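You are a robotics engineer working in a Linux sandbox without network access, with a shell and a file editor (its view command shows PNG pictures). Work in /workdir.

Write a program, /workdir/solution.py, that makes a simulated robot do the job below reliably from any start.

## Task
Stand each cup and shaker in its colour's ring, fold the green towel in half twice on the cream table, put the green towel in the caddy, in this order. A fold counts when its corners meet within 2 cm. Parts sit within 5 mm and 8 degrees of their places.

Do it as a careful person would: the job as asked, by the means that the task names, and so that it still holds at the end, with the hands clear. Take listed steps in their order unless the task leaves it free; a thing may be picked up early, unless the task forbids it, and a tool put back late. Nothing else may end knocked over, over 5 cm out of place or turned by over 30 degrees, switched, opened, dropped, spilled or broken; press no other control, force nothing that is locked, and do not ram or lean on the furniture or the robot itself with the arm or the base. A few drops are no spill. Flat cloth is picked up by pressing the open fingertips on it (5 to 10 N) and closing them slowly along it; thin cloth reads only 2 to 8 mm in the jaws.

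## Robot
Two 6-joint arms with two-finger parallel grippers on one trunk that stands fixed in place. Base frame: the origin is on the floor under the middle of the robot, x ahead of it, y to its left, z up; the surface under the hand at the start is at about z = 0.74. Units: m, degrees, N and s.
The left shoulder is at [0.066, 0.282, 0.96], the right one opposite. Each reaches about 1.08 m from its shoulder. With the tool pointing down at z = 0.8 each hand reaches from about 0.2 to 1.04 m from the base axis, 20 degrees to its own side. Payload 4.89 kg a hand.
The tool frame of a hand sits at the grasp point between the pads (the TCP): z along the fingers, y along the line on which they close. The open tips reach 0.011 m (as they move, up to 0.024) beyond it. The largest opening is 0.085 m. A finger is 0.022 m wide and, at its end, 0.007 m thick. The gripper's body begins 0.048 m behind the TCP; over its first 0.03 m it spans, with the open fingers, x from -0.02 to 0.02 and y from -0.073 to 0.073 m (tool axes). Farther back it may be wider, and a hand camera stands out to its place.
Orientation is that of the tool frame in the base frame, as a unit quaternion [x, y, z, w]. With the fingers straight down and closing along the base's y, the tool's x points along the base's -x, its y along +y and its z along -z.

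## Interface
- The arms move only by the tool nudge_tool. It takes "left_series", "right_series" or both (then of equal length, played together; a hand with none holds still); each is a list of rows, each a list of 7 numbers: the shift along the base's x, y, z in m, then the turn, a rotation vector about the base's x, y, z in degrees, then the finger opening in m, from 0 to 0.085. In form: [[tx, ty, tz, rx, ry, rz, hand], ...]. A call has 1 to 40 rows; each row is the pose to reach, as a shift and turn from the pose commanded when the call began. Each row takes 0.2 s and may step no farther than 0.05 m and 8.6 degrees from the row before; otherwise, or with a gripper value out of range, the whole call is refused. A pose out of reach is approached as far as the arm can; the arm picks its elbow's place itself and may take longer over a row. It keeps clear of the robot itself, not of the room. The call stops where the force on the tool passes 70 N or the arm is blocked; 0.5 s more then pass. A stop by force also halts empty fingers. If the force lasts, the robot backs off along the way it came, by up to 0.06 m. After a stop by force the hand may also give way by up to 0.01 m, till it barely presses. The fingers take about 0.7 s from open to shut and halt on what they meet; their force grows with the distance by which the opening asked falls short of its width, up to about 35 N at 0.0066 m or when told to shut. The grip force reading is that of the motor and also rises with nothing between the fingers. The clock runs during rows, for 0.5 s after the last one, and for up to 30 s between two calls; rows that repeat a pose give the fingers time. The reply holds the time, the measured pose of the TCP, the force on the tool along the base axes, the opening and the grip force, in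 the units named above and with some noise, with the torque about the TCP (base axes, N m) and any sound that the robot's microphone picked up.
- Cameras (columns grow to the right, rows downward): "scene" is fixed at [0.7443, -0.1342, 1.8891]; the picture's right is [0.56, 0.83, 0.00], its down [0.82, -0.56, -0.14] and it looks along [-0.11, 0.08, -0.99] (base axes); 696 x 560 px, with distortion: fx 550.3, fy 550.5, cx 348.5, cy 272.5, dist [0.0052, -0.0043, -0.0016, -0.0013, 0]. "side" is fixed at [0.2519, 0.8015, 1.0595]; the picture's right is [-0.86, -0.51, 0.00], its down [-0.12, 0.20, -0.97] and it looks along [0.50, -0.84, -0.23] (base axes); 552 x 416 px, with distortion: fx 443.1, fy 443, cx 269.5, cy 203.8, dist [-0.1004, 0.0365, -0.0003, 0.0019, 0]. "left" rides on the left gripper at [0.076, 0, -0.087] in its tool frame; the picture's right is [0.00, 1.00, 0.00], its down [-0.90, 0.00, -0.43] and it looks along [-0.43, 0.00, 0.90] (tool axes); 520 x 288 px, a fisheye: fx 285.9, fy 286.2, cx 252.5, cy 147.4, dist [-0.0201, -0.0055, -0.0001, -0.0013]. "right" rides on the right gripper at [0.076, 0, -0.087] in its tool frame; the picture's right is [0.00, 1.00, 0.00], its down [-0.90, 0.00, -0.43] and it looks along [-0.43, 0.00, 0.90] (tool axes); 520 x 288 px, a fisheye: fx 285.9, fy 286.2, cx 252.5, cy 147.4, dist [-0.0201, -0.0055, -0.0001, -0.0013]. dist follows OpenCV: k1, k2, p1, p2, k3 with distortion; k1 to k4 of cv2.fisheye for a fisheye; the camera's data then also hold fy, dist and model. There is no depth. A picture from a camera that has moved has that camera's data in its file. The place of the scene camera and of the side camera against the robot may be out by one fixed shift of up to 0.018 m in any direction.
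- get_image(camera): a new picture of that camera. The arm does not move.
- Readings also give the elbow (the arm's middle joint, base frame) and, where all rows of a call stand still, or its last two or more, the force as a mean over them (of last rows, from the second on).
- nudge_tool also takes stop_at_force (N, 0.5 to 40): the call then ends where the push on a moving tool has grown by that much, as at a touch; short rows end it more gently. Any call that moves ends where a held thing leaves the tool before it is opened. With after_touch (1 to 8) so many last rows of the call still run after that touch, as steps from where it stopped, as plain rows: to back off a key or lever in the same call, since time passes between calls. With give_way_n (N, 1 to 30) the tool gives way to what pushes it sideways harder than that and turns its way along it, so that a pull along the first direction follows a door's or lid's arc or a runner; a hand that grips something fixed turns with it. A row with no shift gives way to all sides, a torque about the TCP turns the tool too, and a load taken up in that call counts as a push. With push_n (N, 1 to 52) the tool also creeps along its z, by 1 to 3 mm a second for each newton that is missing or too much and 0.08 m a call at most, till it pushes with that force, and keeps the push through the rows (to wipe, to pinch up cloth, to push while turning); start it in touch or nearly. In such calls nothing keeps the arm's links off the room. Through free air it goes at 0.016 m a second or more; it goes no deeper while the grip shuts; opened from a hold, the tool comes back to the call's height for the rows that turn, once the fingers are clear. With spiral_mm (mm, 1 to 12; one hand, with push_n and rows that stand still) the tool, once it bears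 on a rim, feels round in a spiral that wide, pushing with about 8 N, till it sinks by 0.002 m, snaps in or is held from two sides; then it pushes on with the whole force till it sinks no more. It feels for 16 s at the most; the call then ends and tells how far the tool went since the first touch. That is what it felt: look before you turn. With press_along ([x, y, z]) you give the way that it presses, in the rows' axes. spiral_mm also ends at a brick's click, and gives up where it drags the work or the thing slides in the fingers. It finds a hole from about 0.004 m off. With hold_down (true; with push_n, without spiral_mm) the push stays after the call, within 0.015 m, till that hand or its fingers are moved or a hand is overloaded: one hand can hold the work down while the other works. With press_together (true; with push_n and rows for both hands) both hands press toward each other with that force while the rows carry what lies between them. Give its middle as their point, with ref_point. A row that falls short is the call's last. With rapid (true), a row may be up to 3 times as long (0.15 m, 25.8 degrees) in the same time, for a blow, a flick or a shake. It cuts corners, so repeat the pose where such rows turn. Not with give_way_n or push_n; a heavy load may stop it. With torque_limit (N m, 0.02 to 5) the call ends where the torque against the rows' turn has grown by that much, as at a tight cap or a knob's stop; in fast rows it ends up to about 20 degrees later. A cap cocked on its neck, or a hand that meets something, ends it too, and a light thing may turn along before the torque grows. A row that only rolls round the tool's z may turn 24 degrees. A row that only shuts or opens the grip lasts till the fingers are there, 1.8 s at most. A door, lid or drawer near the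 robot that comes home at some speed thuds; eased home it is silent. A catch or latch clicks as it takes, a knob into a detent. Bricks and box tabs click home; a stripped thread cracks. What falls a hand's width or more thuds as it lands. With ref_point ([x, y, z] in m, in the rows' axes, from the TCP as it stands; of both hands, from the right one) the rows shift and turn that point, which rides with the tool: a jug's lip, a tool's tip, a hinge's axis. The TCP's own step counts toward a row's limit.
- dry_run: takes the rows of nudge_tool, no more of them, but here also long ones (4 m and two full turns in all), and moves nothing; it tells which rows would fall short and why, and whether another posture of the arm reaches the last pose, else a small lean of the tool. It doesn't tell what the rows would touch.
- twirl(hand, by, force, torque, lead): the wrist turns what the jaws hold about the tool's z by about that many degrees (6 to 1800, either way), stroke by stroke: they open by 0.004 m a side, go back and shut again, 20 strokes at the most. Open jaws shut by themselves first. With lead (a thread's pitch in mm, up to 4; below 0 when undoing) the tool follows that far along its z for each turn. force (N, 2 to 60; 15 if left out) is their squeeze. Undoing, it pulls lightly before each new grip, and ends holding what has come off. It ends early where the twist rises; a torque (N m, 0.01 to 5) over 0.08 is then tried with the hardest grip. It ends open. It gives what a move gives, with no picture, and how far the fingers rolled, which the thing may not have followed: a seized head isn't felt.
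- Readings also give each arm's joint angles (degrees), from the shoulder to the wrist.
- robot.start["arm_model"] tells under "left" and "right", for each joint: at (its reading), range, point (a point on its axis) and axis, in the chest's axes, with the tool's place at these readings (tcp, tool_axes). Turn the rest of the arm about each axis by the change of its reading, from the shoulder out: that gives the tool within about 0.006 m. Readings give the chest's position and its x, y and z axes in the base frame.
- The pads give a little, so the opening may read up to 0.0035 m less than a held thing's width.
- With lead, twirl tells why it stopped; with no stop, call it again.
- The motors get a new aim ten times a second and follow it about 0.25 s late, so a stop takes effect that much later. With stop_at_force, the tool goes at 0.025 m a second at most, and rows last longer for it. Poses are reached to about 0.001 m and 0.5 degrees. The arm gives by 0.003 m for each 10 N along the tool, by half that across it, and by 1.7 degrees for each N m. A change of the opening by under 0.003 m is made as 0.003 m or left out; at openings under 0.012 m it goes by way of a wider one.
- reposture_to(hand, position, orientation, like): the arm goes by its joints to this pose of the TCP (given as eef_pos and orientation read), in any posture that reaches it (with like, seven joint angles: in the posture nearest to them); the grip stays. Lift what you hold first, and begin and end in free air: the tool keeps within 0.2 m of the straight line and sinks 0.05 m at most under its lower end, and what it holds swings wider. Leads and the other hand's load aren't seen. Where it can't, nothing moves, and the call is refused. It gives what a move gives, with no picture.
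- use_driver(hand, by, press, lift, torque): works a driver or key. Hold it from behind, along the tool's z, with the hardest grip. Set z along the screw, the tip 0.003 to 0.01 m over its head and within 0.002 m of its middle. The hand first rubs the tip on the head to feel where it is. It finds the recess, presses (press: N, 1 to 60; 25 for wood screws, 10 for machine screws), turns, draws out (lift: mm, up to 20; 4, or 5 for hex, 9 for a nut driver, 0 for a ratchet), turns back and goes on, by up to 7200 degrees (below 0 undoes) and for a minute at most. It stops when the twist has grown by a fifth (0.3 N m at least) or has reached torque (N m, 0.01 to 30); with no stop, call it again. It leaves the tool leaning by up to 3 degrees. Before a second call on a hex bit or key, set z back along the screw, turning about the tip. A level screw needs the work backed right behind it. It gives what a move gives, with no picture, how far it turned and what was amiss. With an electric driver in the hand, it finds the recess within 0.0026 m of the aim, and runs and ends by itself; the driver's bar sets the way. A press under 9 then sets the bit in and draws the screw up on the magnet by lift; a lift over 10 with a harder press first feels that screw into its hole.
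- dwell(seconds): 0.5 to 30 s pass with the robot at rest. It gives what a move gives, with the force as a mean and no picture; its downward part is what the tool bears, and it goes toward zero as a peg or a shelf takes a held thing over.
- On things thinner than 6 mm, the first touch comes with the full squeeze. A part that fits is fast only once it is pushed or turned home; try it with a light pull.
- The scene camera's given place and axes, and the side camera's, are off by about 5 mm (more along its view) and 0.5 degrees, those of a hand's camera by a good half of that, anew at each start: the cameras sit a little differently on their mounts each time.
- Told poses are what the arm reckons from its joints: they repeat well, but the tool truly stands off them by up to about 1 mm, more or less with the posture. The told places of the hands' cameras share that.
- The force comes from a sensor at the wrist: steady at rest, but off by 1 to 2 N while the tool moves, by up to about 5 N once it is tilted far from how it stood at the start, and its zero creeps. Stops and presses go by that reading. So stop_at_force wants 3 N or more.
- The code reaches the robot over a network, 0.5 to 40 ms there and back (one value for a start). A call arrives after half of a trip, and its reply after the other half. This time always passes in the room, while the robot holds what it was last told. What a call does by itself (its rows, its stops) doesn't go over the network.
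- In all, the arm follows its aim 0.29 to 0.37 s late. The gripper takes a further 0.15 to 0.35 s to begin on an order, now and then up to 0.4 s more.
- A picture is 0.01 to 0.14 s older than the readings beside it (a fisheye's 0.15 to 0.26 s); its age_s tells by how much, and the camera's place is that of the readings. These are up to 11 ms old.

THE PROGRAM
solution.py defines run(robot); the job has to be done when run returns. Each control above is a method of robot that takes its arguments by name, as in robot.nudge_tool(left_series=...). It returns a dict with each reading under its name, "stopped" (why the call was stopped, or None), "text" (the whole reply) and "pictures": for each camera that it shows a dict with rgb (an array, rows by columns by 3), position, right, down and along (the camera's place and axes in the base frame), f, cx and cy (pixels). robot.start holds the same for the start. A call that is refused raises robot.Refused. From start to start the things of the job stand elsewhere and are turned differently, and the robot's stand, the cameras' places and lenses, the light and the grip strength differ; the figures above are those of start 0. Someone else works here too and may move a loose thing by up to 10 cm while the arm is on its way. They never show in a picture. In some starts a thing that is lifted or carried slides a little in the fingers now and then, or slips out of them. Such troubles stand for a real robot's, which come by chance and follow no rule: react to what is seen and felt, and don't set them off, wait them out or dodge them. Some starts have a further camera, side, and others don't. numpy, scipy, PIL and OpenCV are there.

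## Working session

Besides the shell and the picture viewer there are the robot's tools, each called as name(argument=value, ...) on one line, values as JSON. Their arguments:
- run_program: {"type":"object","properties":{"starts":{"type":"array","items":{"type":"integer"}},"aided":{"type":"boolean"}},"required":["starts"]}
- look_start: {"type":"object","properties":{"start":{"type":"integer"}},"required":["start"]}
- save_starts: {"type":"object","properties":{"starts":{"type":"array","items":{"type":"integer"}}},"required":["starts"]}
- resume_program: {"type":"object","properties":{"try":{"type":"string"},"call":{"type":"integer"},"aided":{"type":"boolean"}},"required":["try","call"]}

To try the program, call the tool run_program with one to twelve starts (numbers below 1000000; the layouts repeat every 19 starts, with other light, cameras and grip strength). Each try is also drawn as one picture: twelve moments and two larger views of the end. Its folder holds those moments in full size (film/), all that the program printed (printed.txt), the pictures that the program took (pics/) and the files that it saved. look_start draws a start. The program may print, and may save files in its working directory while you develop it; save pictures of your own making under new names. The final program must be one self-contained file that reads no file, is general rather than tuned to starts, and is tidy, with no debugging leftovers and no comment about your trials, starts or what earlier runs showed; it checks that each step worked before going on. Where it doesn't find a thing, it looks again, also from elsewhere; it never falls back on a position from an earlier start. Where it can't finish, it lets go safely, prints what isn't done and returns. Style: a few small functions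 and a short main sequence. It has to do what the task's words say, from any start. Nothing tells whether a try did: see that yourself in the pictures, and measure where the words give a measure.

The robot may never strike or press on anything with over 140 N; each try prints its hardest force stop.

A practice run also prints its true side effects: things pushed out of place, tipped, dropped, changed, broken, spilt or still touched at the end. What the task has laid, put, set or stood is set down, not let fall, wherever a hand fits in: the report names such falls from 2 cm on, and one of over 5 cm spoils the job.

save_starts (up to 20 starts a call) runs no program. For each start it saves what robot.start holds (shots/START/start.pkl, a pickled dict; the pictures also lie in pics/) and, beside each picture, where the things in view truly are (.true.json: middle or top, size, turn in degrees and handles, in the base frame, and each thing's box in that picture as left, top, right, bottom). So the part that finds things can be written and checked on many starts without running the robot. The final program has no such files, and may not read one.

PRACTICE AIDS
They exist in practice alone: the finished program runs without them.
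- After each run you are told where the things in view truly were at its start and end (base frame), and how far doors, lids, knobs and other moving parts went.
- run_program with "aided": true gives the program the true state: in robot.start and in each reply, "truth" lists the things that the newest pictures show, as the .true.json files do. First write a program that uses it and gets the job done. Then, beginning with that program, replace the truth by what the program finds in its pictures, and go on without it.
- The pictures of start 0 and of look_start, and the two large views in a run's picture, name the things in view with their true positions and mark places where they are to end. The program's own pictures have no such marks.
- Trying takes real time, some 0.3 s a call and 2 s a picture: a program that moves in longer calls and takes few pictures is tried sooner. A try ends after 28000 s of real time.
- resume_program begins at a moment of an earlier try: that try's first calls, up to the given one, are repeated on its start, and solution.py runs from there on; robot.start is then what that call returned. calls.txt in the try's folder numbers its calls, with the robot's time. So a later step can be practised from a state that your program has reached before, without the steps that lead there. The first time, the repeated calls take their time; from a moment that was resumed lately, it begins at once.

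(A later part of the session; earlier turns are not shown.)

View /workdir/v/o.png

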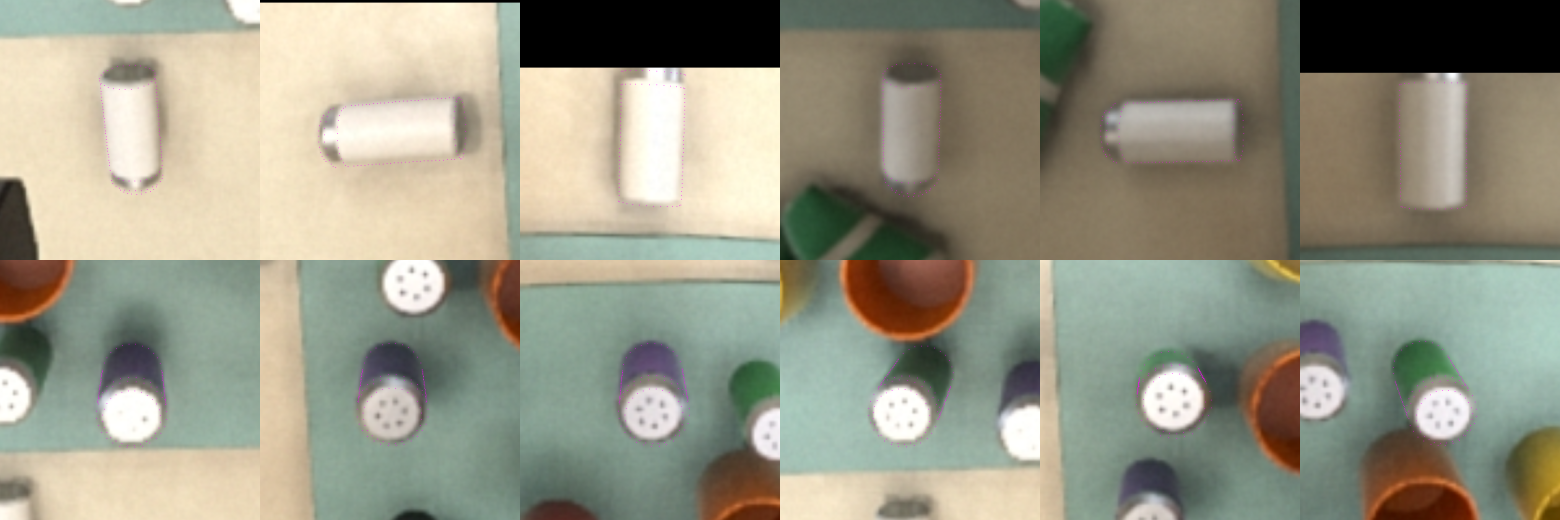

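```bash
cd /workdir; ls; wc -l src/*; cat src/core.py
```

```text
build.sh
calib011.pkl
claim
head.py
lib.py
mont.py
pics
runs
shots
shots.py
solution.py
src
start0
starts.py
t_col.py
t_dbg.py
t_dims.py
t_find.py
t_fing.py
t_plan.py
t_ring.py
t_table.py
truth.txt
tu.py
v
  236 src/core.py
   35 src/dev.py
   46 src/exp1.py
   60 src/exp2.py
  100 src/exp3.py
   44 src/exp4.py
   41 src/exp5.py
   33 src/move.py
  188 src/pieces.py
   37 src/plan.py
  213 src/vision.py
 1033 total
"""Stands the cups and shakers in their rings, folds the towel twice and lays it in the caddy."""
from copy import copy
from dataclasses import dataclass, replace

import cv2
import numpy as np
from scipy import ndimage
from scipy.optimize import least_squares, linear_sum_assignment
from scipy.spatial import cKDTree
from scipy.spatial.transform import Rotation as Rot

HANDS = ("left", "right")
SIDE = {"left": 1.0, "right": -1.0}
OTHER = {"left": "right", "right": "left"}
UP = np.array([0.0, 0.0, 1.0])
TABLE_Z = 0.74
TABLE_HALF = np.array([0.4, 0.6])
FULL_OPEN = 0.085


class Failed(Exception):
    """A step did not work and cannot be repaired."""


def norm(v):
    return np.linalg.norm(v, axis=-1)


def unit(v):
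    v = np.asarray(v, float)
    return v / np.maximum(norm(v), 1e-12)[..., None]


def dot(a, b):
    return (a * b).sum(axis=-1)


def heading(degrees):
    return np.stack([np.cos(np.radians(degrees)), np.sin(np.radians(degrees))], axis=-1)


def bearing(v):
    return np.degrees(np.arctan2(np.asarray(v)[..., 1], np.asarray(v)[..., 0]))


def wrap(degrees, period=360.0):
    return (degrees + period / 2) % period - period / 2


def across(v):
    return np.stack([-v[..., 1], v[..., 0]], axis=-1)


def turned(xy, degrees):
    xy, (c, s) = np.asarray(xy, float), heading(degrees)
    return c * xy + s * across(xy)


def at_height(xy, z):
    xy = np.asarray(xy, float)[..., :2]
    return np.concatenate([xy, np.broadcast_to(z, xy.shape[:-1])[..., None]], axis=-1)


# ---------------------------------------------------------------- arms
# A pose is [x, y, z, lean_x, lean_y, yaw, opening]: the tool hangs straight down, is turned by
# yaw about the vertical, and then its wrist leans toward (lean_x, lean_y) by that many degrees.

DOWN = Rot.from_quat([0, 1, 0, 0])


def pose(xy, z, yaw=0.0, opening=FULL_OPEN, lean=(0.0, 0.0)):
    return np.array([xy[0], xy[1], z, lean[0], lean[1], yaw, opening], float)


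def leaning(lean):
    return Rot.from_rotvec(at_height(across(lean), 0.0), degrees=True)


def rotation(q):
    return leaning(q[..., 3:5]) * Rot.from_rotvec(q[..., 5:6] * UP, degrees=True) * DOWN


def pose_of(position, turn, opening, near_yaw=0.0):
    back = -turn.apply(UP)
    lean = unit(back[..., :2]) * np.degrees(np.arccos(np.clip(back[..., 2:], -1, 1)))
    yaw = near_yaw + wrap(bearing((leaning(-lean) * turn).apply([-1, 0, 0])) - near_yaw)
    return np.concatenate([position, lean, np.stack(np.broadcast_arrays(yaw, opening), axis=-1)], axis=-1)


def shifted(q, by):
    q = q.copy()
    q[..., :np.shape(by)[-1]] += by
    return q


def raised(q, by):
    return shifted(q, np.multiply.outer(by, UP))


def opened(q, opening):
    q = q.copy()
    q[..., 6] = opening
    return q


def tip_reach(opening):
    """How far the fingertips stand beyond the TCP."""
    return np.sqrt(0.0575 ** 2 - (opening / 2 - 0.0055) ** 2) - 0.033


class Rig:
    """Moves both arms through lists of poses and keeps track of where they were sent."""

    def __init__(self, robot):
        self.robot = robot
        self.reply = robot.start
        self.at = {h: pose((0, 0), 0, opening=min(robot.start[h + "_width"], FULL_OPEN)) for h in HANDS}
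        self.at = {h: self.measured(h) for h in HANDS}

    def measured(self, hand):
        turn = Rot.from_quat(self.reply[hand + "_orientation"])
        return pose_of(self.reply[hand + "_eef_pos"], turn, self.at[hand][6], self.at[hand][5])

    def width(self, hand):
        return self.reply[hand + "_width"]

    def force(self, hand):
        return np.array(self.reply.get(hand + "_mean force", self.reply[hand + "_force"]))

    def move(self, paths, step=0.048, hold=0, **options):
        """Plays {hand: [poses]} together; returns why it ended early, or None."""
        hands = list(paths)
        last, rows = np.array([self.at[h] for h in hands]), []
        for i in range(max(len(path) for path in paths.values())):
            goal = np.array([paths[h][min(i, len(paths[h]) - 1)] for h in hands])
            d = goal - last
            n = max(norm(d[:, :3]).max() / step, np.hypot(norm(d[:, 3:5]), 1.3 * d[:, 5]).max() / 8.3, 1)
            n = int(np.ceil(n - 1e-6))
            rows += [last + d * k / n for k in range(1, n + 1)]
            last = goal
        rows += rows[-1:] * hold
        while rows:
            swing = [abs(row - rows[0])[:, 3:6].sum(axis=1).max() for row in rows[:40]]
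            count = next((i for i, s in enumerate(swing) if s > 160), len(swing))
            stop = self.play(hands, np.array(rows[:count]), options)
            if stop:
                return stop
            rows = rows[count:]
        return None

    def play(self, hands, rows, options):
        series = {}
        for i, h in enumerate(hands):
            turns = (rotation(rows[:, i]) * rotation(self.at[h]).inv()).as_rotvec(degrees=True)
            series[h + "_series"] = np.column_stack(
                [rows[:, i, :3] - self.at[h][:3], turns, np.clip(rows[:, i, 6], 0, FULL_OPEN)]).tolist()
        try:
            self.reply = self.robot.nudge_tool(**series, **options)
        except self.robot.Refused as refusal:
            return f"refused: {refusal}"
        stop = self.reply["stopped"]
        for i, h in enumerate(hands):
            self.at[h] = rows[np.argmin(norm(rows[:, i, :3] - self.reply[h + "_eef_pos"])) if stop else -1, i].copy()
            self.at[h][6] = rows[-1, i, 6]
            real = self.measured(h)
            off = norm(real[:3] - self.at[h][:3])
            if off > 0.008 or (rotation(real) * rotation(self.at[h]).inv()).magnitude() > 0.07:
                stop = stop or "fell short"
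            if stop or (off > 0.0007 and norm(self.force(h)) < 3):
                self.at[h] = real
        return stop

    def go(self, hand, *path, **options):
        return self.move({hand: path}, **options)

    def grip(self, hands, opening):
        self.move({h: [opened(self.at[h], opening)] for h in hands})

    def pictures(self, *cameras):
        self.reply = self.robot.dwell(seconds=0.5)
        return [self.robot.get_image(camera=camera)["pictures"][camera] for camera in cameras]


def hand_spheres(opening):
    """Spheres (x, y, z, radius in the tool frame) that enclose fingers, palm, camera and wrist."""
    half, tip = opening / 2, tip_reach(opening)
    finger = [(x, half + r, tip - back, r) for x in (-0.007, 0.007)
              for back, r in ((0.004, 0.004), (0.016, 0.005), (0.03, 0.007))]
    finger += [(0, half + 0.013, tip - 0.046, 0.015), (0, 0.03 + 0.55 * half, -0.068, 0.021)]
    body = [(0, 0, -0.09, 0.04), (0, 0, -0.14, 0.042), (0, 0, -0.19, 0.046), (0, 0, -0.255, 0.06),
            (0.082, 0, -0.1, 0.027), (0.05, 0, -0.12, 0.025)]
    return np.array(finger + [(x, -y, z, r) for x, y, z, r in finger] + body)


def shoulder(hand):
    return np.array([0.06, SIDE[hand] * 0.42, 0.96])


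def arm_shape(hand, poses):
    """For each pose: the spheres of hand and wrist, their radii, the reach left and the last joint's angle."""
    axes = rotation(poses).as_matrix()
    wrist = poses[:, :3] - 0.242 * axes[:, :, 2]
    out = (wrist - shoulder(hand))[:, :2]
    swing = bearing(out) + SIDE[hand] * np.degrees(np.arcsin(np.minimum(0.134 / norm(out), 1)))
    lateral = at_height(across(heading(swing)), 0.0)
    ahead = unit(np.cross(axes[:, :, 2], lateral))
    knee = wrist - 0.1 * ahead
    forearm = knee + SIDE[hand] * 0.127 * lateral
    local = hand_spheres(poses[0, 6])
    centres = np.concatenate([poses[:, None, :3] + np.einsum("nij,kj->nki", axes, local[:, :3]),
                              np.stack([knee, forearm, forearm + SIDE[hand] * 0.02 * lateral], axis=1)], axis=1)
    roll = np.degrees(np.arccos(np.clip(-dot(axes[:, :, 0], ahead), -1, 1)))
    return (centres, np.append(local[:, 3], [0.06, 0.06, 0.05]), 0.817 - norm(forearm - shoulder(hand)),
            np.maximum(roll, abs(poses[:, 5] - swing)))


IMPOSSIBLE = 10.0


def risk(hand, poses, table, clouds=()):
    """A cost for each pose: 0 with room to spare all round, IMPOSSIBLE or more where it cannot be taken."""
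    centres, radii, reach, roll = arm_shape(hand, poses)
    x, y, z = np.moveaxis(centres - at_height(table, TABLE_Z), -1, 0)
    walls = (np.minimum(TABLE_HALF[0] - x, y + TABLE_HALF[1]) - radii).min(axis=1)
    floor = (z - radii - 0.08 * (y > TABLE_HALF[1])).min(axis=1)
    margins = [(walls - 0.005) / 0.06, floor / 0.004, (reach - 0.004) / 0.035, (168 - roll) / 20]
    for tree, wanted in clouds:
        margins.append((tree.query(centres, distance_upper_bound=0.1)[0] - radii).min(axis=1) / wanted)
    lack = np.clip(1 - np.array(margins), 0, 5)
    return (lack ** 2).sum(axis=0) + IMPOSSIBLE * (lack > 1).any(axis=0)


def facing(hand, xy):
    """The yaw at which the last joint of that arm is in the middle of its range."""
    out = np.asarray(xy)[..., :2] - shoulder(hand)[:2]
    return bearing(out) + SIDE[hand] * np.degrees(np.arcsin(np.minimum(0.134 / norm(out), 1)))
```

```bash
cd /workdir; cat src/vision.py src/pieces.py
```

```text
# ---------------------------------------------------------------- cameras

def project(picture, points):
    """Pixels (column, row) of points in the base frame; far outside the picture if behind it."""
    d = np.asarray(points, float) - picture["position"]
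    x, y, z = (d @ np.asarray(picture[axis], float) for axis in ("right", "down", "along"))
    k = [*picture.get("dist", ()), 0, 0, 0, 0, 0]
    if picture.get("model") == "fisheye":
        r = np.maximum(np.hypot(x, y), 1e-9)
        t = np.arctan2(r, z)
        s = t * (1 + t**2 * (k[0] + t**2 * (k[1] + t**2 * (k[2] + t**2 * k[3])))) / r
        u, v, seen = x * s, y * s, t < 1.3
    else:
        x, y = x / np.maximum(z, 1e-6), y / np.maximum(z, 1e-6)
        r2 = np.minimum(x * x + y * y, 2.0)
        s = 1 + r2 * (k[0] + r2 * (k[1] + r2 * k[4]))
        u = x * s + 2 * k[2] * x * y + k[3] * (r2 + 2 * x * x)
        v = y * s + k[2] * (r2 + 2 * y * y) + 2 * k[3] * x * y
        seen = r2 < 2.0
    pixels = np.stack([picture["cx"] + picture["f"] * u,
                       picture["cy"] + picture.get("fy", picture["f"]) * v], axis=-1)
    return np.where(seen[..., None], pixels, -1e4)


def sample(image, pixels, outside=0):
    """The image's values at these pixels."""
    flat = np.asarray(pixels, np.float32).reshape(-1, 2)
    padded = np.zeros((-(-len(flat) // 1024) * 1024, 2), np.float32)
    padded[:len(flat)] = flat
    out = cv2.remap(image, padded.reshape(-1, 1024, 2), None, cv2.INTER_LINEAR,
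                    borderMode=cv2.BORDER_CONSTANT, borderValue=(outside,) * 4)
    return out.reshape(len(padded), -1)[:len(flat)].reshape(np.shape(pixels)[:-1] + image.shape[2:])


class Grid:
    """A level raster over the table; its rows run along x and its columns along y."""

    def __init__(self, centre, half, cell):
        self.cell = cell
        count = np.round(2 * np.broadcast_to(half, 2) / cell).astype(int) + 1
        self.origin = np.asarray(centre, float)[:2] - (count - 1) * cell / 2
        self.xy = self.origin + np.moveaxis(np.indices(count), 0, -1) * cell

    def view(self, picture, image, z, outside=0):
        return sample(image, project(picture, at_height(self.xy, z)), outside)

    def read(self, raster, xy, outside=0):
        return sample(raster.astype(np.float32), ((np.asarray(xy) - self.origin) / self.cell)[..., ::-1], outside)


def log_colour(rgb):
    """Red against green, blue against green and lightness, as logarithms."""
    r, g, b = np.moveaxis(np.log(np.asarray(rgb, np.float32) + 4), -1, 0)
    return np.stack([r - g, b - g, (r + g + b) / 3], axis=-1)


def ramp(x, zero, one):
    return np.clip((x - zero) / (one - zero), 0, 1)


def table_colour(picture, table):
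    """How the cream table looks to this camera; it serves as the white balance."""
    seen = Grid(table, TABLE_HALF - 0.04, 0.008).view(picture, picture["rgb"], TABLE_Z).reshape(-1, 3)
    seen = log_colour(seen[(seen.min(axis=1) > 40) & (seen.max(axis=1) < 252)])
    colour = np.array([0.11, -0.2, 5.1])
    for spread in (0.15, 0.1, 0.06):
        like = (norm(seen[:, :2] - colour[:2]) < spread) & (abs(seen[:, 2] - colour[2]) < 0.6)
        colour = np.median(seen[like], axis=0) if like.sum() > 30 else colour
    return colour


CREAM = np.array([0.05, -0.12, 0.0])
WOOD = np.array([0.16, -0.27])
HUES = {"red": (-4, 22, 0.2), "orange": (-44, 16, 0.42), "yellow": (-77, 12, 0.42),
        "green": (-138, 30, 0.24), "blue": (132, 30, 0.2), "purple": (68, 32, 0.12)}


class View:
    """A picture with its colours balanced, its edges marked and the robot's fingers blanked out."""

    def __init__(self, picture, white, hands=()):
        self.picture = picture
        rgb = picture["rgb"].astype(np.float32)
        self.colour = (log_colour(cv2.GaussianBlur(rgb, (0, 0), 0.8)) - white + CREAM).astype(np.float32)
        self.clear = np.ones(rgb.shape[:2], np.float32)
        self.clear = self.without([block for q in hands for block in finger_blocks(q)]).clear
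        smooth = cv2.GaussianBlur(rgb, (0, 0), 0.9)
        dx, dy = (cv2.Sobel(smooth, -1, *order) / 8 for order in ((1, 0), (0, 1)))
        power = dot(dx, dx) + dot(dy, dy)
        scale = np.sqrt(power + 1e-6) * (2 * cv2.GaussianBlur(np.sqrt(power), (0, 0), 3) + 3)
        self.edges = np.dstack([dot(dx, dx) - dot(dy, dy), 2 * dot(dx, dy)]) * (self.clear / scale)[..., None]
        self.soft_edges = 2 * cv2.GaussianBlur(self.edges, (0, 0), 2.0)
        self.likenesses = {}

    def without(self, blocks):
        """The view with these convex blocks of points blanked out."""
        view = copy(self)
        view.clear, view.likenesses = self.clear.copy(), {}
        for block in blocks:
            pixels = project(self.picture, block)
            if (pixels[:, 0] > -1e3).sum() > 2:
                outline = cv2.convexHull(np.round(pixels[pixels[:, 0] > -1e3]).astype(np.int32))
                cv2.fillConvexPoly(view.clear, outline, 0)
                cv2.polylines(view.clear, [outline], True, 0, 4)
        return view

    def likeness(self, name):
        """From 0 to 1, how much each pixel has the named colour."""
        if name not in self.likenesses:
            strength, light = norm(self.colour[..., :2]), self.colour[..., 2]
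            if name == "white":
                like = ramp(norm(self.colour[..., :2] - CREAM[:2] / 2), 0.28, 0.14) * ramp(light, -1.4, -0.9)
            elif name == "outlined":
                edges = self.edges * (ramp(norm(self.edges), 0.2, 0.35) * self.clear)[..., None]
                like = cv2.GaussianBlur(norm(edges), (0, 0), 14) - norm(cv2.GaussianBlur(edges, (0, 0), 14))
            elif name == "paint":
                like = cv2.GaussianBlur(ramp(norm(self.colour[..., :2] - WOOD), 0.1, 0.35), (0, 0), 1.5)
            elif name == "black":
                like = ramp(strength, 0.32, 0.2) * ramp(light, -0.6, -1.0)
            else:
                hue, spread, least = HUES[name]
                like = ramp(abs(wrap(bearing(self.colour) - hue)), 1.5 * spread, 0.7 * spread)
                like *= ramp(strength, least, least + 0.16)
            self.likenesses[name] = like.astype(np.float32)
        return self.likenesses[name]


def finger_blocks(q):
    """Corner points of convex blocks that cover both fingers of a hand."""
    half, tip = q[6] / 2, tip_reach(q[6])
    sections = [(0.012, half, half + 0.009, tip + 0.001), (0.012, half, half + 0.016, tip - 0.036),
                (0.017, half - 0.002, half + 0.028, tip - 0.044), (0.021, 0.0, 0.075, -0.08)]
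    return [q[:3] + rotation(q).apply([(sx * x, side * y, z) for x, *ys, z in pair for y in ys for sx in (-1, 1)])
            for side in (-1, 1) for pair in zip(sections, sections[1:])]


def normals_of(curves):
    """Unit normals of curves of pixels that run along the second last axis."""
    return across(unit(np.gradient(curves, axis=-2)))


def edge_strength(view, pixels, normals, soft=False):
    x, y = normals[..., 0], normals[..., 1]
    return dot(sample(view.soft_edges if soft else view.edges, pixels), np.stack([x * x - y * y, 2 * x * y], axis=-1))


def align(outlines, views, spread, reaches, strength=edge_strength):
    """Fits a model to the edges in the views, from its parameters at zero, which may vary by about spread.

    outlines(parameters, view) gives curves of pixels and which of their points can be seen.
    Returns the parameters and the share of those points that lie on an edge.
    """
    x, spread = np.zeros(len(spread)), np.asarray(spread, float)
    for reach in reaches:
        found, steps = [], np.arange(-reach, reach + 0.1, 0.25)
        for view in views:
            curves, shown = outlines(x * spread, view)
            shown = shown & (sample(view.clear, curves) > 0.9)
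            points, normals = curves[shown], normals_of(curves)[shown]
            if shown.any():
                profile = strength(view, points[:, None] + steps[:, None] * normals[:, None], normals[:, None])
                peak = np.argmax(profile * (1 - 0.4 * (steps / reach) ** 2), axis=1)
                near = np.maximum(profile, 0) ** 4 * (abs(steps - steps[peak, None]) < 1.1) + 1e-12
                offset = (near @ steps) / near.sum(axis=1)
                weight = ramp(profile.max(axis=1), 0.12, 0.4)
                found.append((view, shown, points + offset[:, None] * normals, normals, weight))
        if not found:
            return x * spread, 0.0

        def misses(x):
            return np.concatenate([dot(outlines(x * spread, view)[0][shown] - points, normals)
                                   for view, shown, points, normals, _ in found])

        weights = np.concatenate([f[-1] for f in found])
        slopes = np.column_stack([misses(x + 0.01 * e) - misses(x) for e in np.eye(len(x))]) / 0.01
        miss, change = misses(x), np.zeros(len(x))
        for soft in reach * np.array([1.0, 0.6, 0.4, 0.3, 0.3]):
            w = 0.5 * weights / (1 + ((miss + slopes @ change) / soft) ** 2)
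            change = -np.linalg.solve(slopes.T @ (w[:, None] * slopes) + np.eye(len(x)), slopes.T @ (w * miss) + x)
        x = x + change
    return x * spread, float(np.mean(weights * (abs(misses(x)) < 1.3)))


AXES = ("right", "down", "along")


def mounted(picture, q, mount):
    """The picture with its camera placed by the hand's pose and the mount (place and axes in the tool frame)."""
    place, *axes = rotation(q).apply(mount)
    return dict(picture, position=q[:3] + place, **dict(zip(AXES, axes)))


def find_mount(pictures, poses):
    """How a hand's camera truly sits, from where its pictures show the open pads."""
    told = rotation(poses[0]).inv().apply([pictures[0]["position"] - poses[0][:3], *(pictures[0][a] for a in AXES)])
    half, tip = FULL_OPEN / 2, tip_reach(FULL_OPEN) - 0.0007
    corners = np.array([(-0.0102, half + 0.0003, tip - 0.03), (-0.0102, half, tip),
                        (0.0102, half, tip), (0.0102, half + 0.007, tip)])
    pad = np.linspace(corners[:-1], corners[1:], 18, axis=1)[:, 2:-2]
    pads = DOWN.apply(np.concatenate([pad, pad * (1, -1, 1)]).reshape(-1, 3)).reshape(6, -1, 3)

    def mount(x):
        return np.vstack([told[0] + x[:3], Rot.from_rotvec(x[3:]).apply(told[1:])])

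    def outlines(x, view):
        return project(mounted(view.picture, pose((0, 0), 0), mount(x)), pads), np.ones(pads.shape[:2], bool)

    views = [View(picture, np.zeros(3)) for picture in pictures]
    error, quality = max((align(outlines, views, [0.003] * 6, (reach, 0.7 * reach, 6, 4, 2, 2)) for reach in (22, 14, 8)),
                         key=lambda fit: fit[1])
    return mount(error) if quality > 0.7 else told


# ---------------------------------------------------------------- cups and shakers

PROFILES = {"cup": np.array([[-0.035, 0.0256], [0.035, 0.0284]]),
            "shaker": np.array([[-0.036, 0.016], [0.0245, 0.016], [0.0315, 0.016], [0.036, 0.013]])}


@dataclass(frozen=True, eq=False)
class Piece:
    """A cup or shaker with its axis from foot to top; centre and axis may be arrays of guesses."""
    colour: str
    kind: str
    centre: np.ndarray = None
    axis: np.ndarray = None

    @property
    def name(self):
        return f"{self.colour} {self.kind}"

    @property
    def profile(self):
        """Its circles: how far along the axis from the centre, and their radii."""
        return PROFILES[self.kind]

    @property
    def radius(self):
        return self.profile[:, 1].max()

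    @property
    def tilt(self):
        return np.degrees(np.arccos(np.clip(self.axis[2], -1, 1)))

    def resting(self, xy, axis=UP, floor=TABLE_Z):
        """The piece with that axis and its lowest point on the floor."""
        along, radius = self.profile.T
        drop = (norm(axis[..., None, :2]) * radius - axis[..., 2:] * along).max(axis=-1)
        return replace(self, centre=at_height(xy, floor + drop), axis=axis)

    def settled(self):
        """The fitted pose made upright or level, and set on the table, where it nearly is."""
        axis = UP if self.tilt < 6 else self.lying(bearing(self.axis)) if abs(self.tilt - 89) < 7 else self.axis
        floor = self.centre[2] - self.resting(self.centre, axis, 0.0).centre[2]
        return self.resting(self.centre, axis, floor if floor > TABLE_Z + 0.004 else TABLE_Z)

    def lying(self, direction):
        """Its axis when it lies on its side."""
        rise, widening = self.profile[1] - self.profile[0]
        return unit(at_height(heading(direction), widening / rise))

    def frame(self):
        side = unit(np.cross(UP, self.axis) + (0, 1e-6, 0))
        return Rot.from_matrix(np.column_stack([np.cross(side, self.axis), side, self.axis]))

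    def moved(self, shift, turn=(0.0, 0.0, 0.0)):
        return replace(self, centre=self.centre + shift, axis=Rot.from_rotvec(turn).apply(self.axis))

    def cloud(self):
        along, angle = np.meshgrid(np.linspace(*self.profile[[0, -1], 0], 12), np.arange(0, 360, 15))
        rings = np.interp(along, *self.profile.T)[..., None] * heading(angle)
        return self.centre + self.frame().apply(at_height(rings, along).reshape(-1, 3))

    def seen_from(self, view):
        """The camera's height along the axis and distance from it, and the axes toward and across it."""
        to_camera = view.picture["position"] - self.centre
        height = dot(to_camera, self.axis)[..., None]
        out = to_camera - height * self.axis
        return height, norm(out)[..., None] + 1e-6, unit(out), np.cross(self.axis, unit(out))

    def pixels(self, view, local):
        """Pixels of points given as (toward the camera, across, along the axis)."""
        axes = np.stack([*self.seen_from(view)[2:], self.axis], axis=-2)
        return project(view.picture, self.centre[..., None, None, :] + local @ axes[..., None, :, :])

    def outlines(self, view, count=28):
        """Its circles and its two sides as curves of pixels, and which of their points face the camera."""
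        height, distance = self.seen_from(view)[:2]
        along, radius = self.profile.T
        around = heading((np.arange(count) + 0.5) * 360 / count)
        limit = (radius[:-1] + (height - along[:-1]) * np.diff(radius) / np.diff(along)) / distance
        limits = np.concatenate([np.where(height < along[0], -2, 2), limit, np.where(height > along[-1], -2, 2)], axis=-1)
        circles = at_height(radius[:, None, None] * around, along[:, None])
        t = np.linspace(0.05, 0.95, count)
        turn = heading(np.degrees(np.arccos(np.clip(limit[..., :1], -1, 1))) * [-1, 1])[..., None, :]
        sides = at_height(np.interp(t, (0, 1), radius[:2])[:, None] * turn, np.interp(t, (0, 1), along[:2]))
        curves = np.concatenate([np.broadcast_to(circles, sides.shape[:-3] + circles.shape), sides], axis=-3)
        shown = around[:, 0] > np.minimum(limits[..., :-1], limits[..., 1:])[..., None]
        has_sides = np.broadcast_to(abs(limit[..., :1, None]) < 0.8, sides.shape[:-1])
        return self.pixels(view, curves), np.concatenate([shown, has_sides], axis=-2)

    def colour_match(self, views):
        """From 0 to 1, how well the colours inside its outline agree with the views."""
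        along, side = np.meshgrid(np.linspace(-0.028, 0.028, 6), np.array([-0.6, 0, 0.6]) * self.profile[0, 1])
        sums = 0
        for view in views:
            height, distance = (v[..., None] for v in self.seen_from(view)[:2])
            pixels = self.pixels(view, np.stack([0 * along, side, along], axis=-1))
            surface = along + (height - along) * np.minimum(self.radius / distance, 1)
            capped = (surface > self.profile[1, 0]) & (self.kind == "shaker")
            clear, like = sample(view.clear, pixels), sample(view.likeness(self.colour), pixels)
            metal = np.maximum(sample(view.likeness("white"), pixels), 0.6 * (1 - like))
            sums = sums + np.sum([like * clear * ~capped, clear * ~capped, metal * clear * capped, clear * capped], axis=(-1, -2))
        return sums[0] / (sums[1] + 2) * (0.5 + 0.5 * (sums[2] + 1) / (sums[3] + 1))

    def edge_match(self, views, soft=False):
        """About 0 to 1, how well its circles and both its sides follow edges in the views."""
        total = length = 0
        for view in views:
            curves, shown = self.outlines(view, 14 if soft else 28)
            steps = np.gradient(curves, axis=-2)
            weight = shown * sample(view.clear, curves) * np.minimum(norm(steps), 20)
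            total = total + (edge_strength(view, curves, across(unit(steps)), soft) * weight).sum(axis=-1)
            length = length + weight.sum(axis=-1)
        parts = np.maximum(total, 0) / (length + 8)
        return (parts ** 0.5 * length).sum(axis=-1) ** 2 / (length.sum(axis=-1) + 40) ** 2

    def match(self, views, soft=False):
        return self.edge_match(views, soft) * np.sqrt(0.02 + self.colour_match(views))

    def fitted(self, views, shift, turn, reaches=(6, 4, 2, 2)):
        """The piece moved onto the edges in the views, by about these rows of shifts and turns."""
        def place(x):
            return self.moved(x[:len(shift)] @ shift, x[len(shift):] @ turn)
        return place(align(lambda x, view: place(x).outlines(view), views, np.ones(len(shift) + len(turn)), reaches)[0])


PIECES = ([Piece(colour, "cup") for colour in ("red", "yellow", "blue", "orange")]
          + [Piece(colour, "shaker") for colour in ("purple", "green", "black", "white")])


def overhead(grid, views, image, z):
    """The mean over the views of image(view), as seen from above at height z."""
    total, clear = (sum(grid.view(view.picture, f(view), z) for view in views) for f in (image, lambda view: view.clear))
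    return total / (clear + 0.1)


def disc(radius):
    return cv2.getStructuringElement(cv2.MORPH_ELLIPSE, (2 * round(radius) + 1,) * 2)


def towel_mask(grid, views, z=TABLE_Z):
    """Where the towel is: the largest green patch, with its stripes filled in."""
    green = (overhead(grid, views, lambda view: view.likeness("green") * view.clear, z) > 0.4).astype(np.uint8)
    labels, count = ndimage.label(cv2.morphologyEx(green, cv2.MORPH_CLOSE, disc(0.012 / grid.cell)))
    areas = np.bincount(labels.ravel(), minlength=2)[1:] * grid.cell ** 2
    return ndimage.binary_fill_holes(labels == np.argmax(areas) + 1) & (areas.max() > 0.008)


def likely_spots(colour, views, grid, area, count):
    """Places within the area where that colour stands out, or for white anything with an outline."""
    cue = "outlined" if colour == "white" else colour
    like = overhead(grid, views, lambda view: view.likeness(cue) * view.clear, TABLE_Z + 0.028)
    blob = (ndimage.gaussian_filter(like, 2.5) - 0.6 * ndimage.gaussian_filter(like, 7)) * area
    peaks = (blob == ndimage.maximum_filter(blob, 7)) & (blob > max(0.004, 0.2 * blob.max()))
    return list(grid.xy[peaks][np.argsort(-blob[peaks])[:count]])


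def rough_poses(piece, views, spot):
    """The best few of many standing, leaning and lying poses near that spot, with their scores."""
    axes = np.vstack([UP, unit(at_height(heading(np.arange(0, 360, 45)), 3.7)), piece.lying(np.arange(0, 360, 15))])
    offsets = Grid((0, 0), 0.021, 0.006).xy.reshape(-1, 2)
    a, o, floor = (v.ravel() for v in np.meshgrid(range(len(axes)), range(len(offsets)), (0.003, 0.028)))
    guess = piece.resting(spot + offsets[o], axes[a], TABLE_Z + floor)
    likely = np.argsort(-guess.colour_match(views) - (a == 0) + 10 * floor)[:2400 if piece.colour == "white" else 900]
    guess = replace(guess, centre=guess.centre[likely], axis=guess.axis[likely])
    score = guess.match(views, soft=True)
    for _ in range(3):
        i = np.argmax(score)
        yield score[i], replace(guess, centre=guess.centre[i], axis=guess.axis[i])
        score[(guess.axis @ guess.axis[i] > 0.9) & (norm(guess.centre - guess.centre[i]) < 0.012)] = -1


def find_piece(piece, views, grid, others=()):
    """The pose of the piece on that grid that fits the views best, and how well it fits."""
    views = [view.without([other.cloud() for other in others]) for view in views]
    towel = towel_mask(grid, views, TABLE_Z + 0.015)
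    spots = (likely_spots(piece.colour, views, grid, ~towel, 8 if piece.colour in ("white", "black") else 4)
             + likely_spots(piece.colour, views, grid, towel, 3))

    def doubted(score, p):
        crowded = any(norm(p.centre - other.centre) < 0.028 for other in others)
        on_towel = p.colour in ("green", "white", "black") and grid.read(towel, p.centre[:2]) > 0.5
        return score * (0.0 if crowded else 0.65 if on_towel else 1.0)

    rough = sorted((found for spot in spots for found in rough_poses(piece, views, spot)), key=lambda f: -doubted(*f))
    fits = [p.fitted(views, 0.005 * np.eye(3), 0.12 * np.eye(3)) for _, p in rough[:8]]
    score, best = max([(0.0, None)] + [(doubted(p.match(views), p), p) for p in fits], key=lambda f: f[0])
    return best and best.settled(), score
```

```bash
cd /workdir; cat src/move.py src/plan.py src/dev.py src/exp5.py build.sh
```

```text
# ---------------------------------------------------------------- getting about

TRAVEL_Z = 0.905


def over(q):
    return raised(q, np.maximum(TRAVEL_Z - q[..., 2], 0))


def route(start, goal, table):
    """Up, away from the walls, across and down."""
    def inside(q):
        xy = np.minimum(np.maximum(q[:2], table + (-1, 0.19 - TABLE_HALF[1])), table + (TABLE_HALF[0] - 0.17, 1))
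        return shifted(q, xy - q[:2])
    if abs(goal[5] - start[5]) < 10 and norm(goal[:2] - start[:2]) < 0.05:
        return [goal]
    return [over(start), inside(over(start)), inside(over(goal)), over(goal), goal]


def rest_pose(hand, table):
    return pose((0.42, table[1] + {"left": 0.48, "right": -0.32}[hand]), 1.0)


def view_pose(hand, target, distance, yaw, table):
    """A safe pose from which the hand's camera has the target in the clear part of its picture."""
    leans = [(0, 0)] + [tilt * heading(a) for tilt in (10, 20, 30, 40) for a in range(0, 360, 30)]
    poses = np.array([pose(target, 0, yaw, FULL_OPEN, lean) for lean in leans])
    poses[:, :3] = target + rotation(poses).apply([0.15 * distance - 0.01, 0, -distance])
    poses[:, 5] = facing(hand, target) + np.clip(wrap(yaw - facing(hand, target)), -145, 145)
    cost = risk(hand, poses, table) + 0.01 * norm(poses[:, 3:5])
    return poses[np.argmin(cost)] if cost.min() < IMPOSSIBLE else None


# ---------------------------------------------------------------- planning grasps

PITCHES = np.arange(-120, 121, 7.5)
SPINS = np.arange(0, 360, 15)


def hover(q):
    """Where the hand waits before a grasp, with the piece in view."""
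    return shifted(q, 0.085 * unit(UP - rotation(q).apply(UP)))


def grasps(hand, piece, slack, table, clouds):
    """For each pitch of the tool against the piece's axis: the best pose round that axis and its cost."""
    angles = np.stack(np.meshgrid(SPINS, PITCHES), axis=-1).reshape(-1, 2)
    turns = piece.frame() * Rot.from_euler("ZY", angles, degrees=True) * DOWN
    width = 2 * piece.radius
    spots = piece.centre + 0.009 * piece.axis - (tip_reach(width) - 0.008) * turns.apply(UP)
    poses = pose_of(spots, turns, min(width + slack, FULL_OPEN), facing(hand, piece.centre))
    cost = np.full(len(poses), 10 * IMPOSSIBLE)
    fit = norm(poses[:, 3:5]) < 61
    q = poses[fit]
    stages = (q, opened(q, width), raised(q, 0.03), (q + hover(q)) / 2, hover(q), over(q), over(hover(q)))
    if fit.any():
        cost[fit] = np.max([risk(hand, stage, table, clouds) for stage in stages], axis=0)
        cost[fit] += (norm(q[:, 3:5]) / 110) ** 2 + (abs(q[:, 5] - facing(hand, piece.centre)) / 500) ** 2
    best = np.arange(len(PITCHES)) * len(SPINS) + cost.reshape(len(PITCHES), -1).argmin(axis=1)
    return poses[best], cost[best]


def plan_move(hand, piece, goal, table, clouds):
    """The cost of taking the piece to goal with that hand, and the hand's poses at both ends."""
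    takes, take_cost = grasps(hand, piece, 0.022, table, clouds)
    leaves, leave_cost = grasps(hand, goal, 0.01, table, clouds)
    best = np.argmin(take_cost + leave_cost)
    return take_cost[best] + leave_cost[best], takes[best], leaves[best]

# ---- development only
import time, pickle, builtins
_LOG = open('log.txt', 'a')
_T0 = time.time()
def log(*a):
    _LOG.write(' '.join(str(np.round(x, 4).tolist()) if isinstance(x, (np.ndarray, float)) else str(x) for x in a) + '\n'); _LOG.flush()
class Spy:
    def __init__(s, robot):
        s.r = robot; s.start = robot.start; s.Refused = robot.Refused; s.n = 0; s.truth = {}; s.last = robot.start
        s.note(robot.start)
    def note(s, o):
        for x in o.get('truth', []) or []:
            s.truth[x['name'] + (' top' if 'top' in x and x['name'] == 'caddy' else '')] = x
    def __getattr__(s, name):
        f = getattr(s.r, name)
        def call(**kw):
            t = time.time(); s.n += 1
            o = f(**kw); s.note(o)
            if name == 'get_image':
                p = dict(o['pictures'][kw['camera']]); p['rgb'] = cv2.imencode('.png', p['rgb'][:, :, ::-1])[1]
                with open('shots.pkl', 'ab') as fh:
                    pickle.dump(dict(n=s.n, cam=kw['camera'], pic=p, truth=o.get('truth'), read={k: v for k, v in s.last.items() if k not in ('pictures', 'text', 'truth')}, tag=TAG[0]), fh)
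                tw = [x for x in o.get('truth') or [] if 'own_corners' in x]
                log('#%d' % s.n, 'pic', kw['camera'], TAG[0], *([tw[0]['own_corners'], tw[0]['lies_open']] if tw and TAG[0].startswith('T') else []))
            elif 't' in o:
                s.last = o
                hs = [h for h in HANDS if h + '_series' in kw] or HANDS
                log('#%d' % s.n, name[:5], 't=%.1f real=%.0f' % (o['t'], time.time() - _T0), {k: v for k, v in kw.items() if 'series' not in k} or '', (o['stopped'] or '')[:90],
                    *['| %s %s F%s w%.4f' % (h[0], o[h + '_eef_pos'], o[h + '_force'], o[h + '_width']) for h in hs], *[l for l in o['text'].split('\n') if 'sound' in l or 'heard' in l])
            return o
        return call
TAG = ['']
def tag(t):
    TAG[0] = t; log('==', t)
NAMES = {'red cup': 'red picnic cup', 'yellow cup': 'yellow picnic cup', 'blue cup': 'blue picnic cup', 'orange cup': 'orange picnic cup',
         'white shaker': 'salt shaker', 'black shaker': 'pepper shaker', 'green shaker': 'herb shaker', 'purple shaker': 'spice shaker'}
def run(robot):
    rig = Rig(Spy(robot)); tr = rig.robot.truth
    T = np.array(tr['cream table']['top'])[:2]; C = T + (0.065, -0.39)
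    tag('survey')
    for yaws in ((-90, 0), (0, -100), (90, 90), (None, -170)):
        paths = {}
        if yaws[0] is not None: paths['left'] = [view_pose('left', at_height(T + (0.08, 0.36), 0.76), 0.28, yaws[0], T)]
        paths['right'] = [view_pose('right', at_height(C + (0.1, 0), 0.77), 0.25 if yaws[1] == 0 else 0.14, yaws[1], T)]
        log(*[p[0] for p in paths.values()])
        rig.move(paths); rig.pictures(*paths)
    rig.move({h: [rest_pose(h, T)] for h in HANDS}); rig.pictures('scene')
    def true(p):
        x = tr[NAMES[p.name]]; c = np.array(x['centre'])
        if x['tilt'] > 60:
            d = c[:2] - tr['cup board']['centre'][:2]; a = x['yaw'] + 90 * np.arange(4)
            return replace(p.lying(c, max(a, key=lambda a: heading(a) @ (d * (0.5, 1)))))
        return replace(p, centre=c, axis=UP)
    g = Grid(C + (0.118, 0), (0.062, 0.155), 0.006); plate = cKDTree(at_height(g.xy.reshape(-1, 2), 0.771))
    everything = CUPS + SHAKERS
    cups = [k for k in (3, 2, 1, 0) if tr[NAMES[everything[k].name]]['tilt'] < 3][:1]
    for k in cups + [4, 5]:
        p = true(everything[k]); ring = p.standing(C + ((0.14, 0.0755)[k // 4], 0.105 - 0.07 * (k % 4)), 0.746)
        for hand in HANDS:
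            p = true(everything[k])
            clouds = [(plate, 0.004), (cKDTree(np.vstack([true(x).cloud() for x in everything if x is not everything[k]])), 0.012)]
            goal = p.standing(T + (-0.24, 0), 0.74) if hand == 'left' else ring
            c, a, b = plan_move(hand, p, goal, T, clouds); tag(f'{p.name} {hand}'); log('PLAN', c, a, b)
            if c > IMPOSSIBLE: break
            rig.go(hand, *route(rig.at[hand], hover(a), T)); tag(f'{p.name} hover'); rig.pictures(hand)
            if rig.go(hand, a, stop_at_force=6): rig.go(hand, over(rig.at[hand])); break
            shut = 2 * p.top_radius - 0.007
            rig.grip([hand], shut); log('grip', rig.reply[hand + '_finger_force'])
            rig.go(hand, *route(rig.at[hand], raised(opened(b, shut), 0.036), T)); tag(f'{p.name} held'); rig.pictures(hand)
            log('true held', tr[NAMES[p.name]]['centre'], tr[NAMES[p.name]]['tilt'], 'want', goal.centre + 0.036 * UP)
            if not rig.go(hand, raised(opened(b, shut), 0.004), stop_at_force=4, step=0.003 if hand == 'right' else 0.02):
                rig.go(hand, raised(opened(b, shut), -0.003), stop_at_force=4, step=0.002)
            rig.grip([hand], b[6]); rig.go(hand, hover(b)); tag(f'{p.name} left'); rig.pictures(hand)
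            log('true put', tr[NAMES[p.name]]['centre'], tr[NAMES[p.name]]['tilt'], 'want', goal.centre)
            rig.go(hand, *route(rig.at[hand], rest_pose(hand, T), T))
#!/bin/bash
cd /workdir; F=""; for f in "$@"; do F="$F src/$f.py"; done; cat $F > solution.py; python3 -c "import ast;ast.parse(open('solution.py').read())" && date
```

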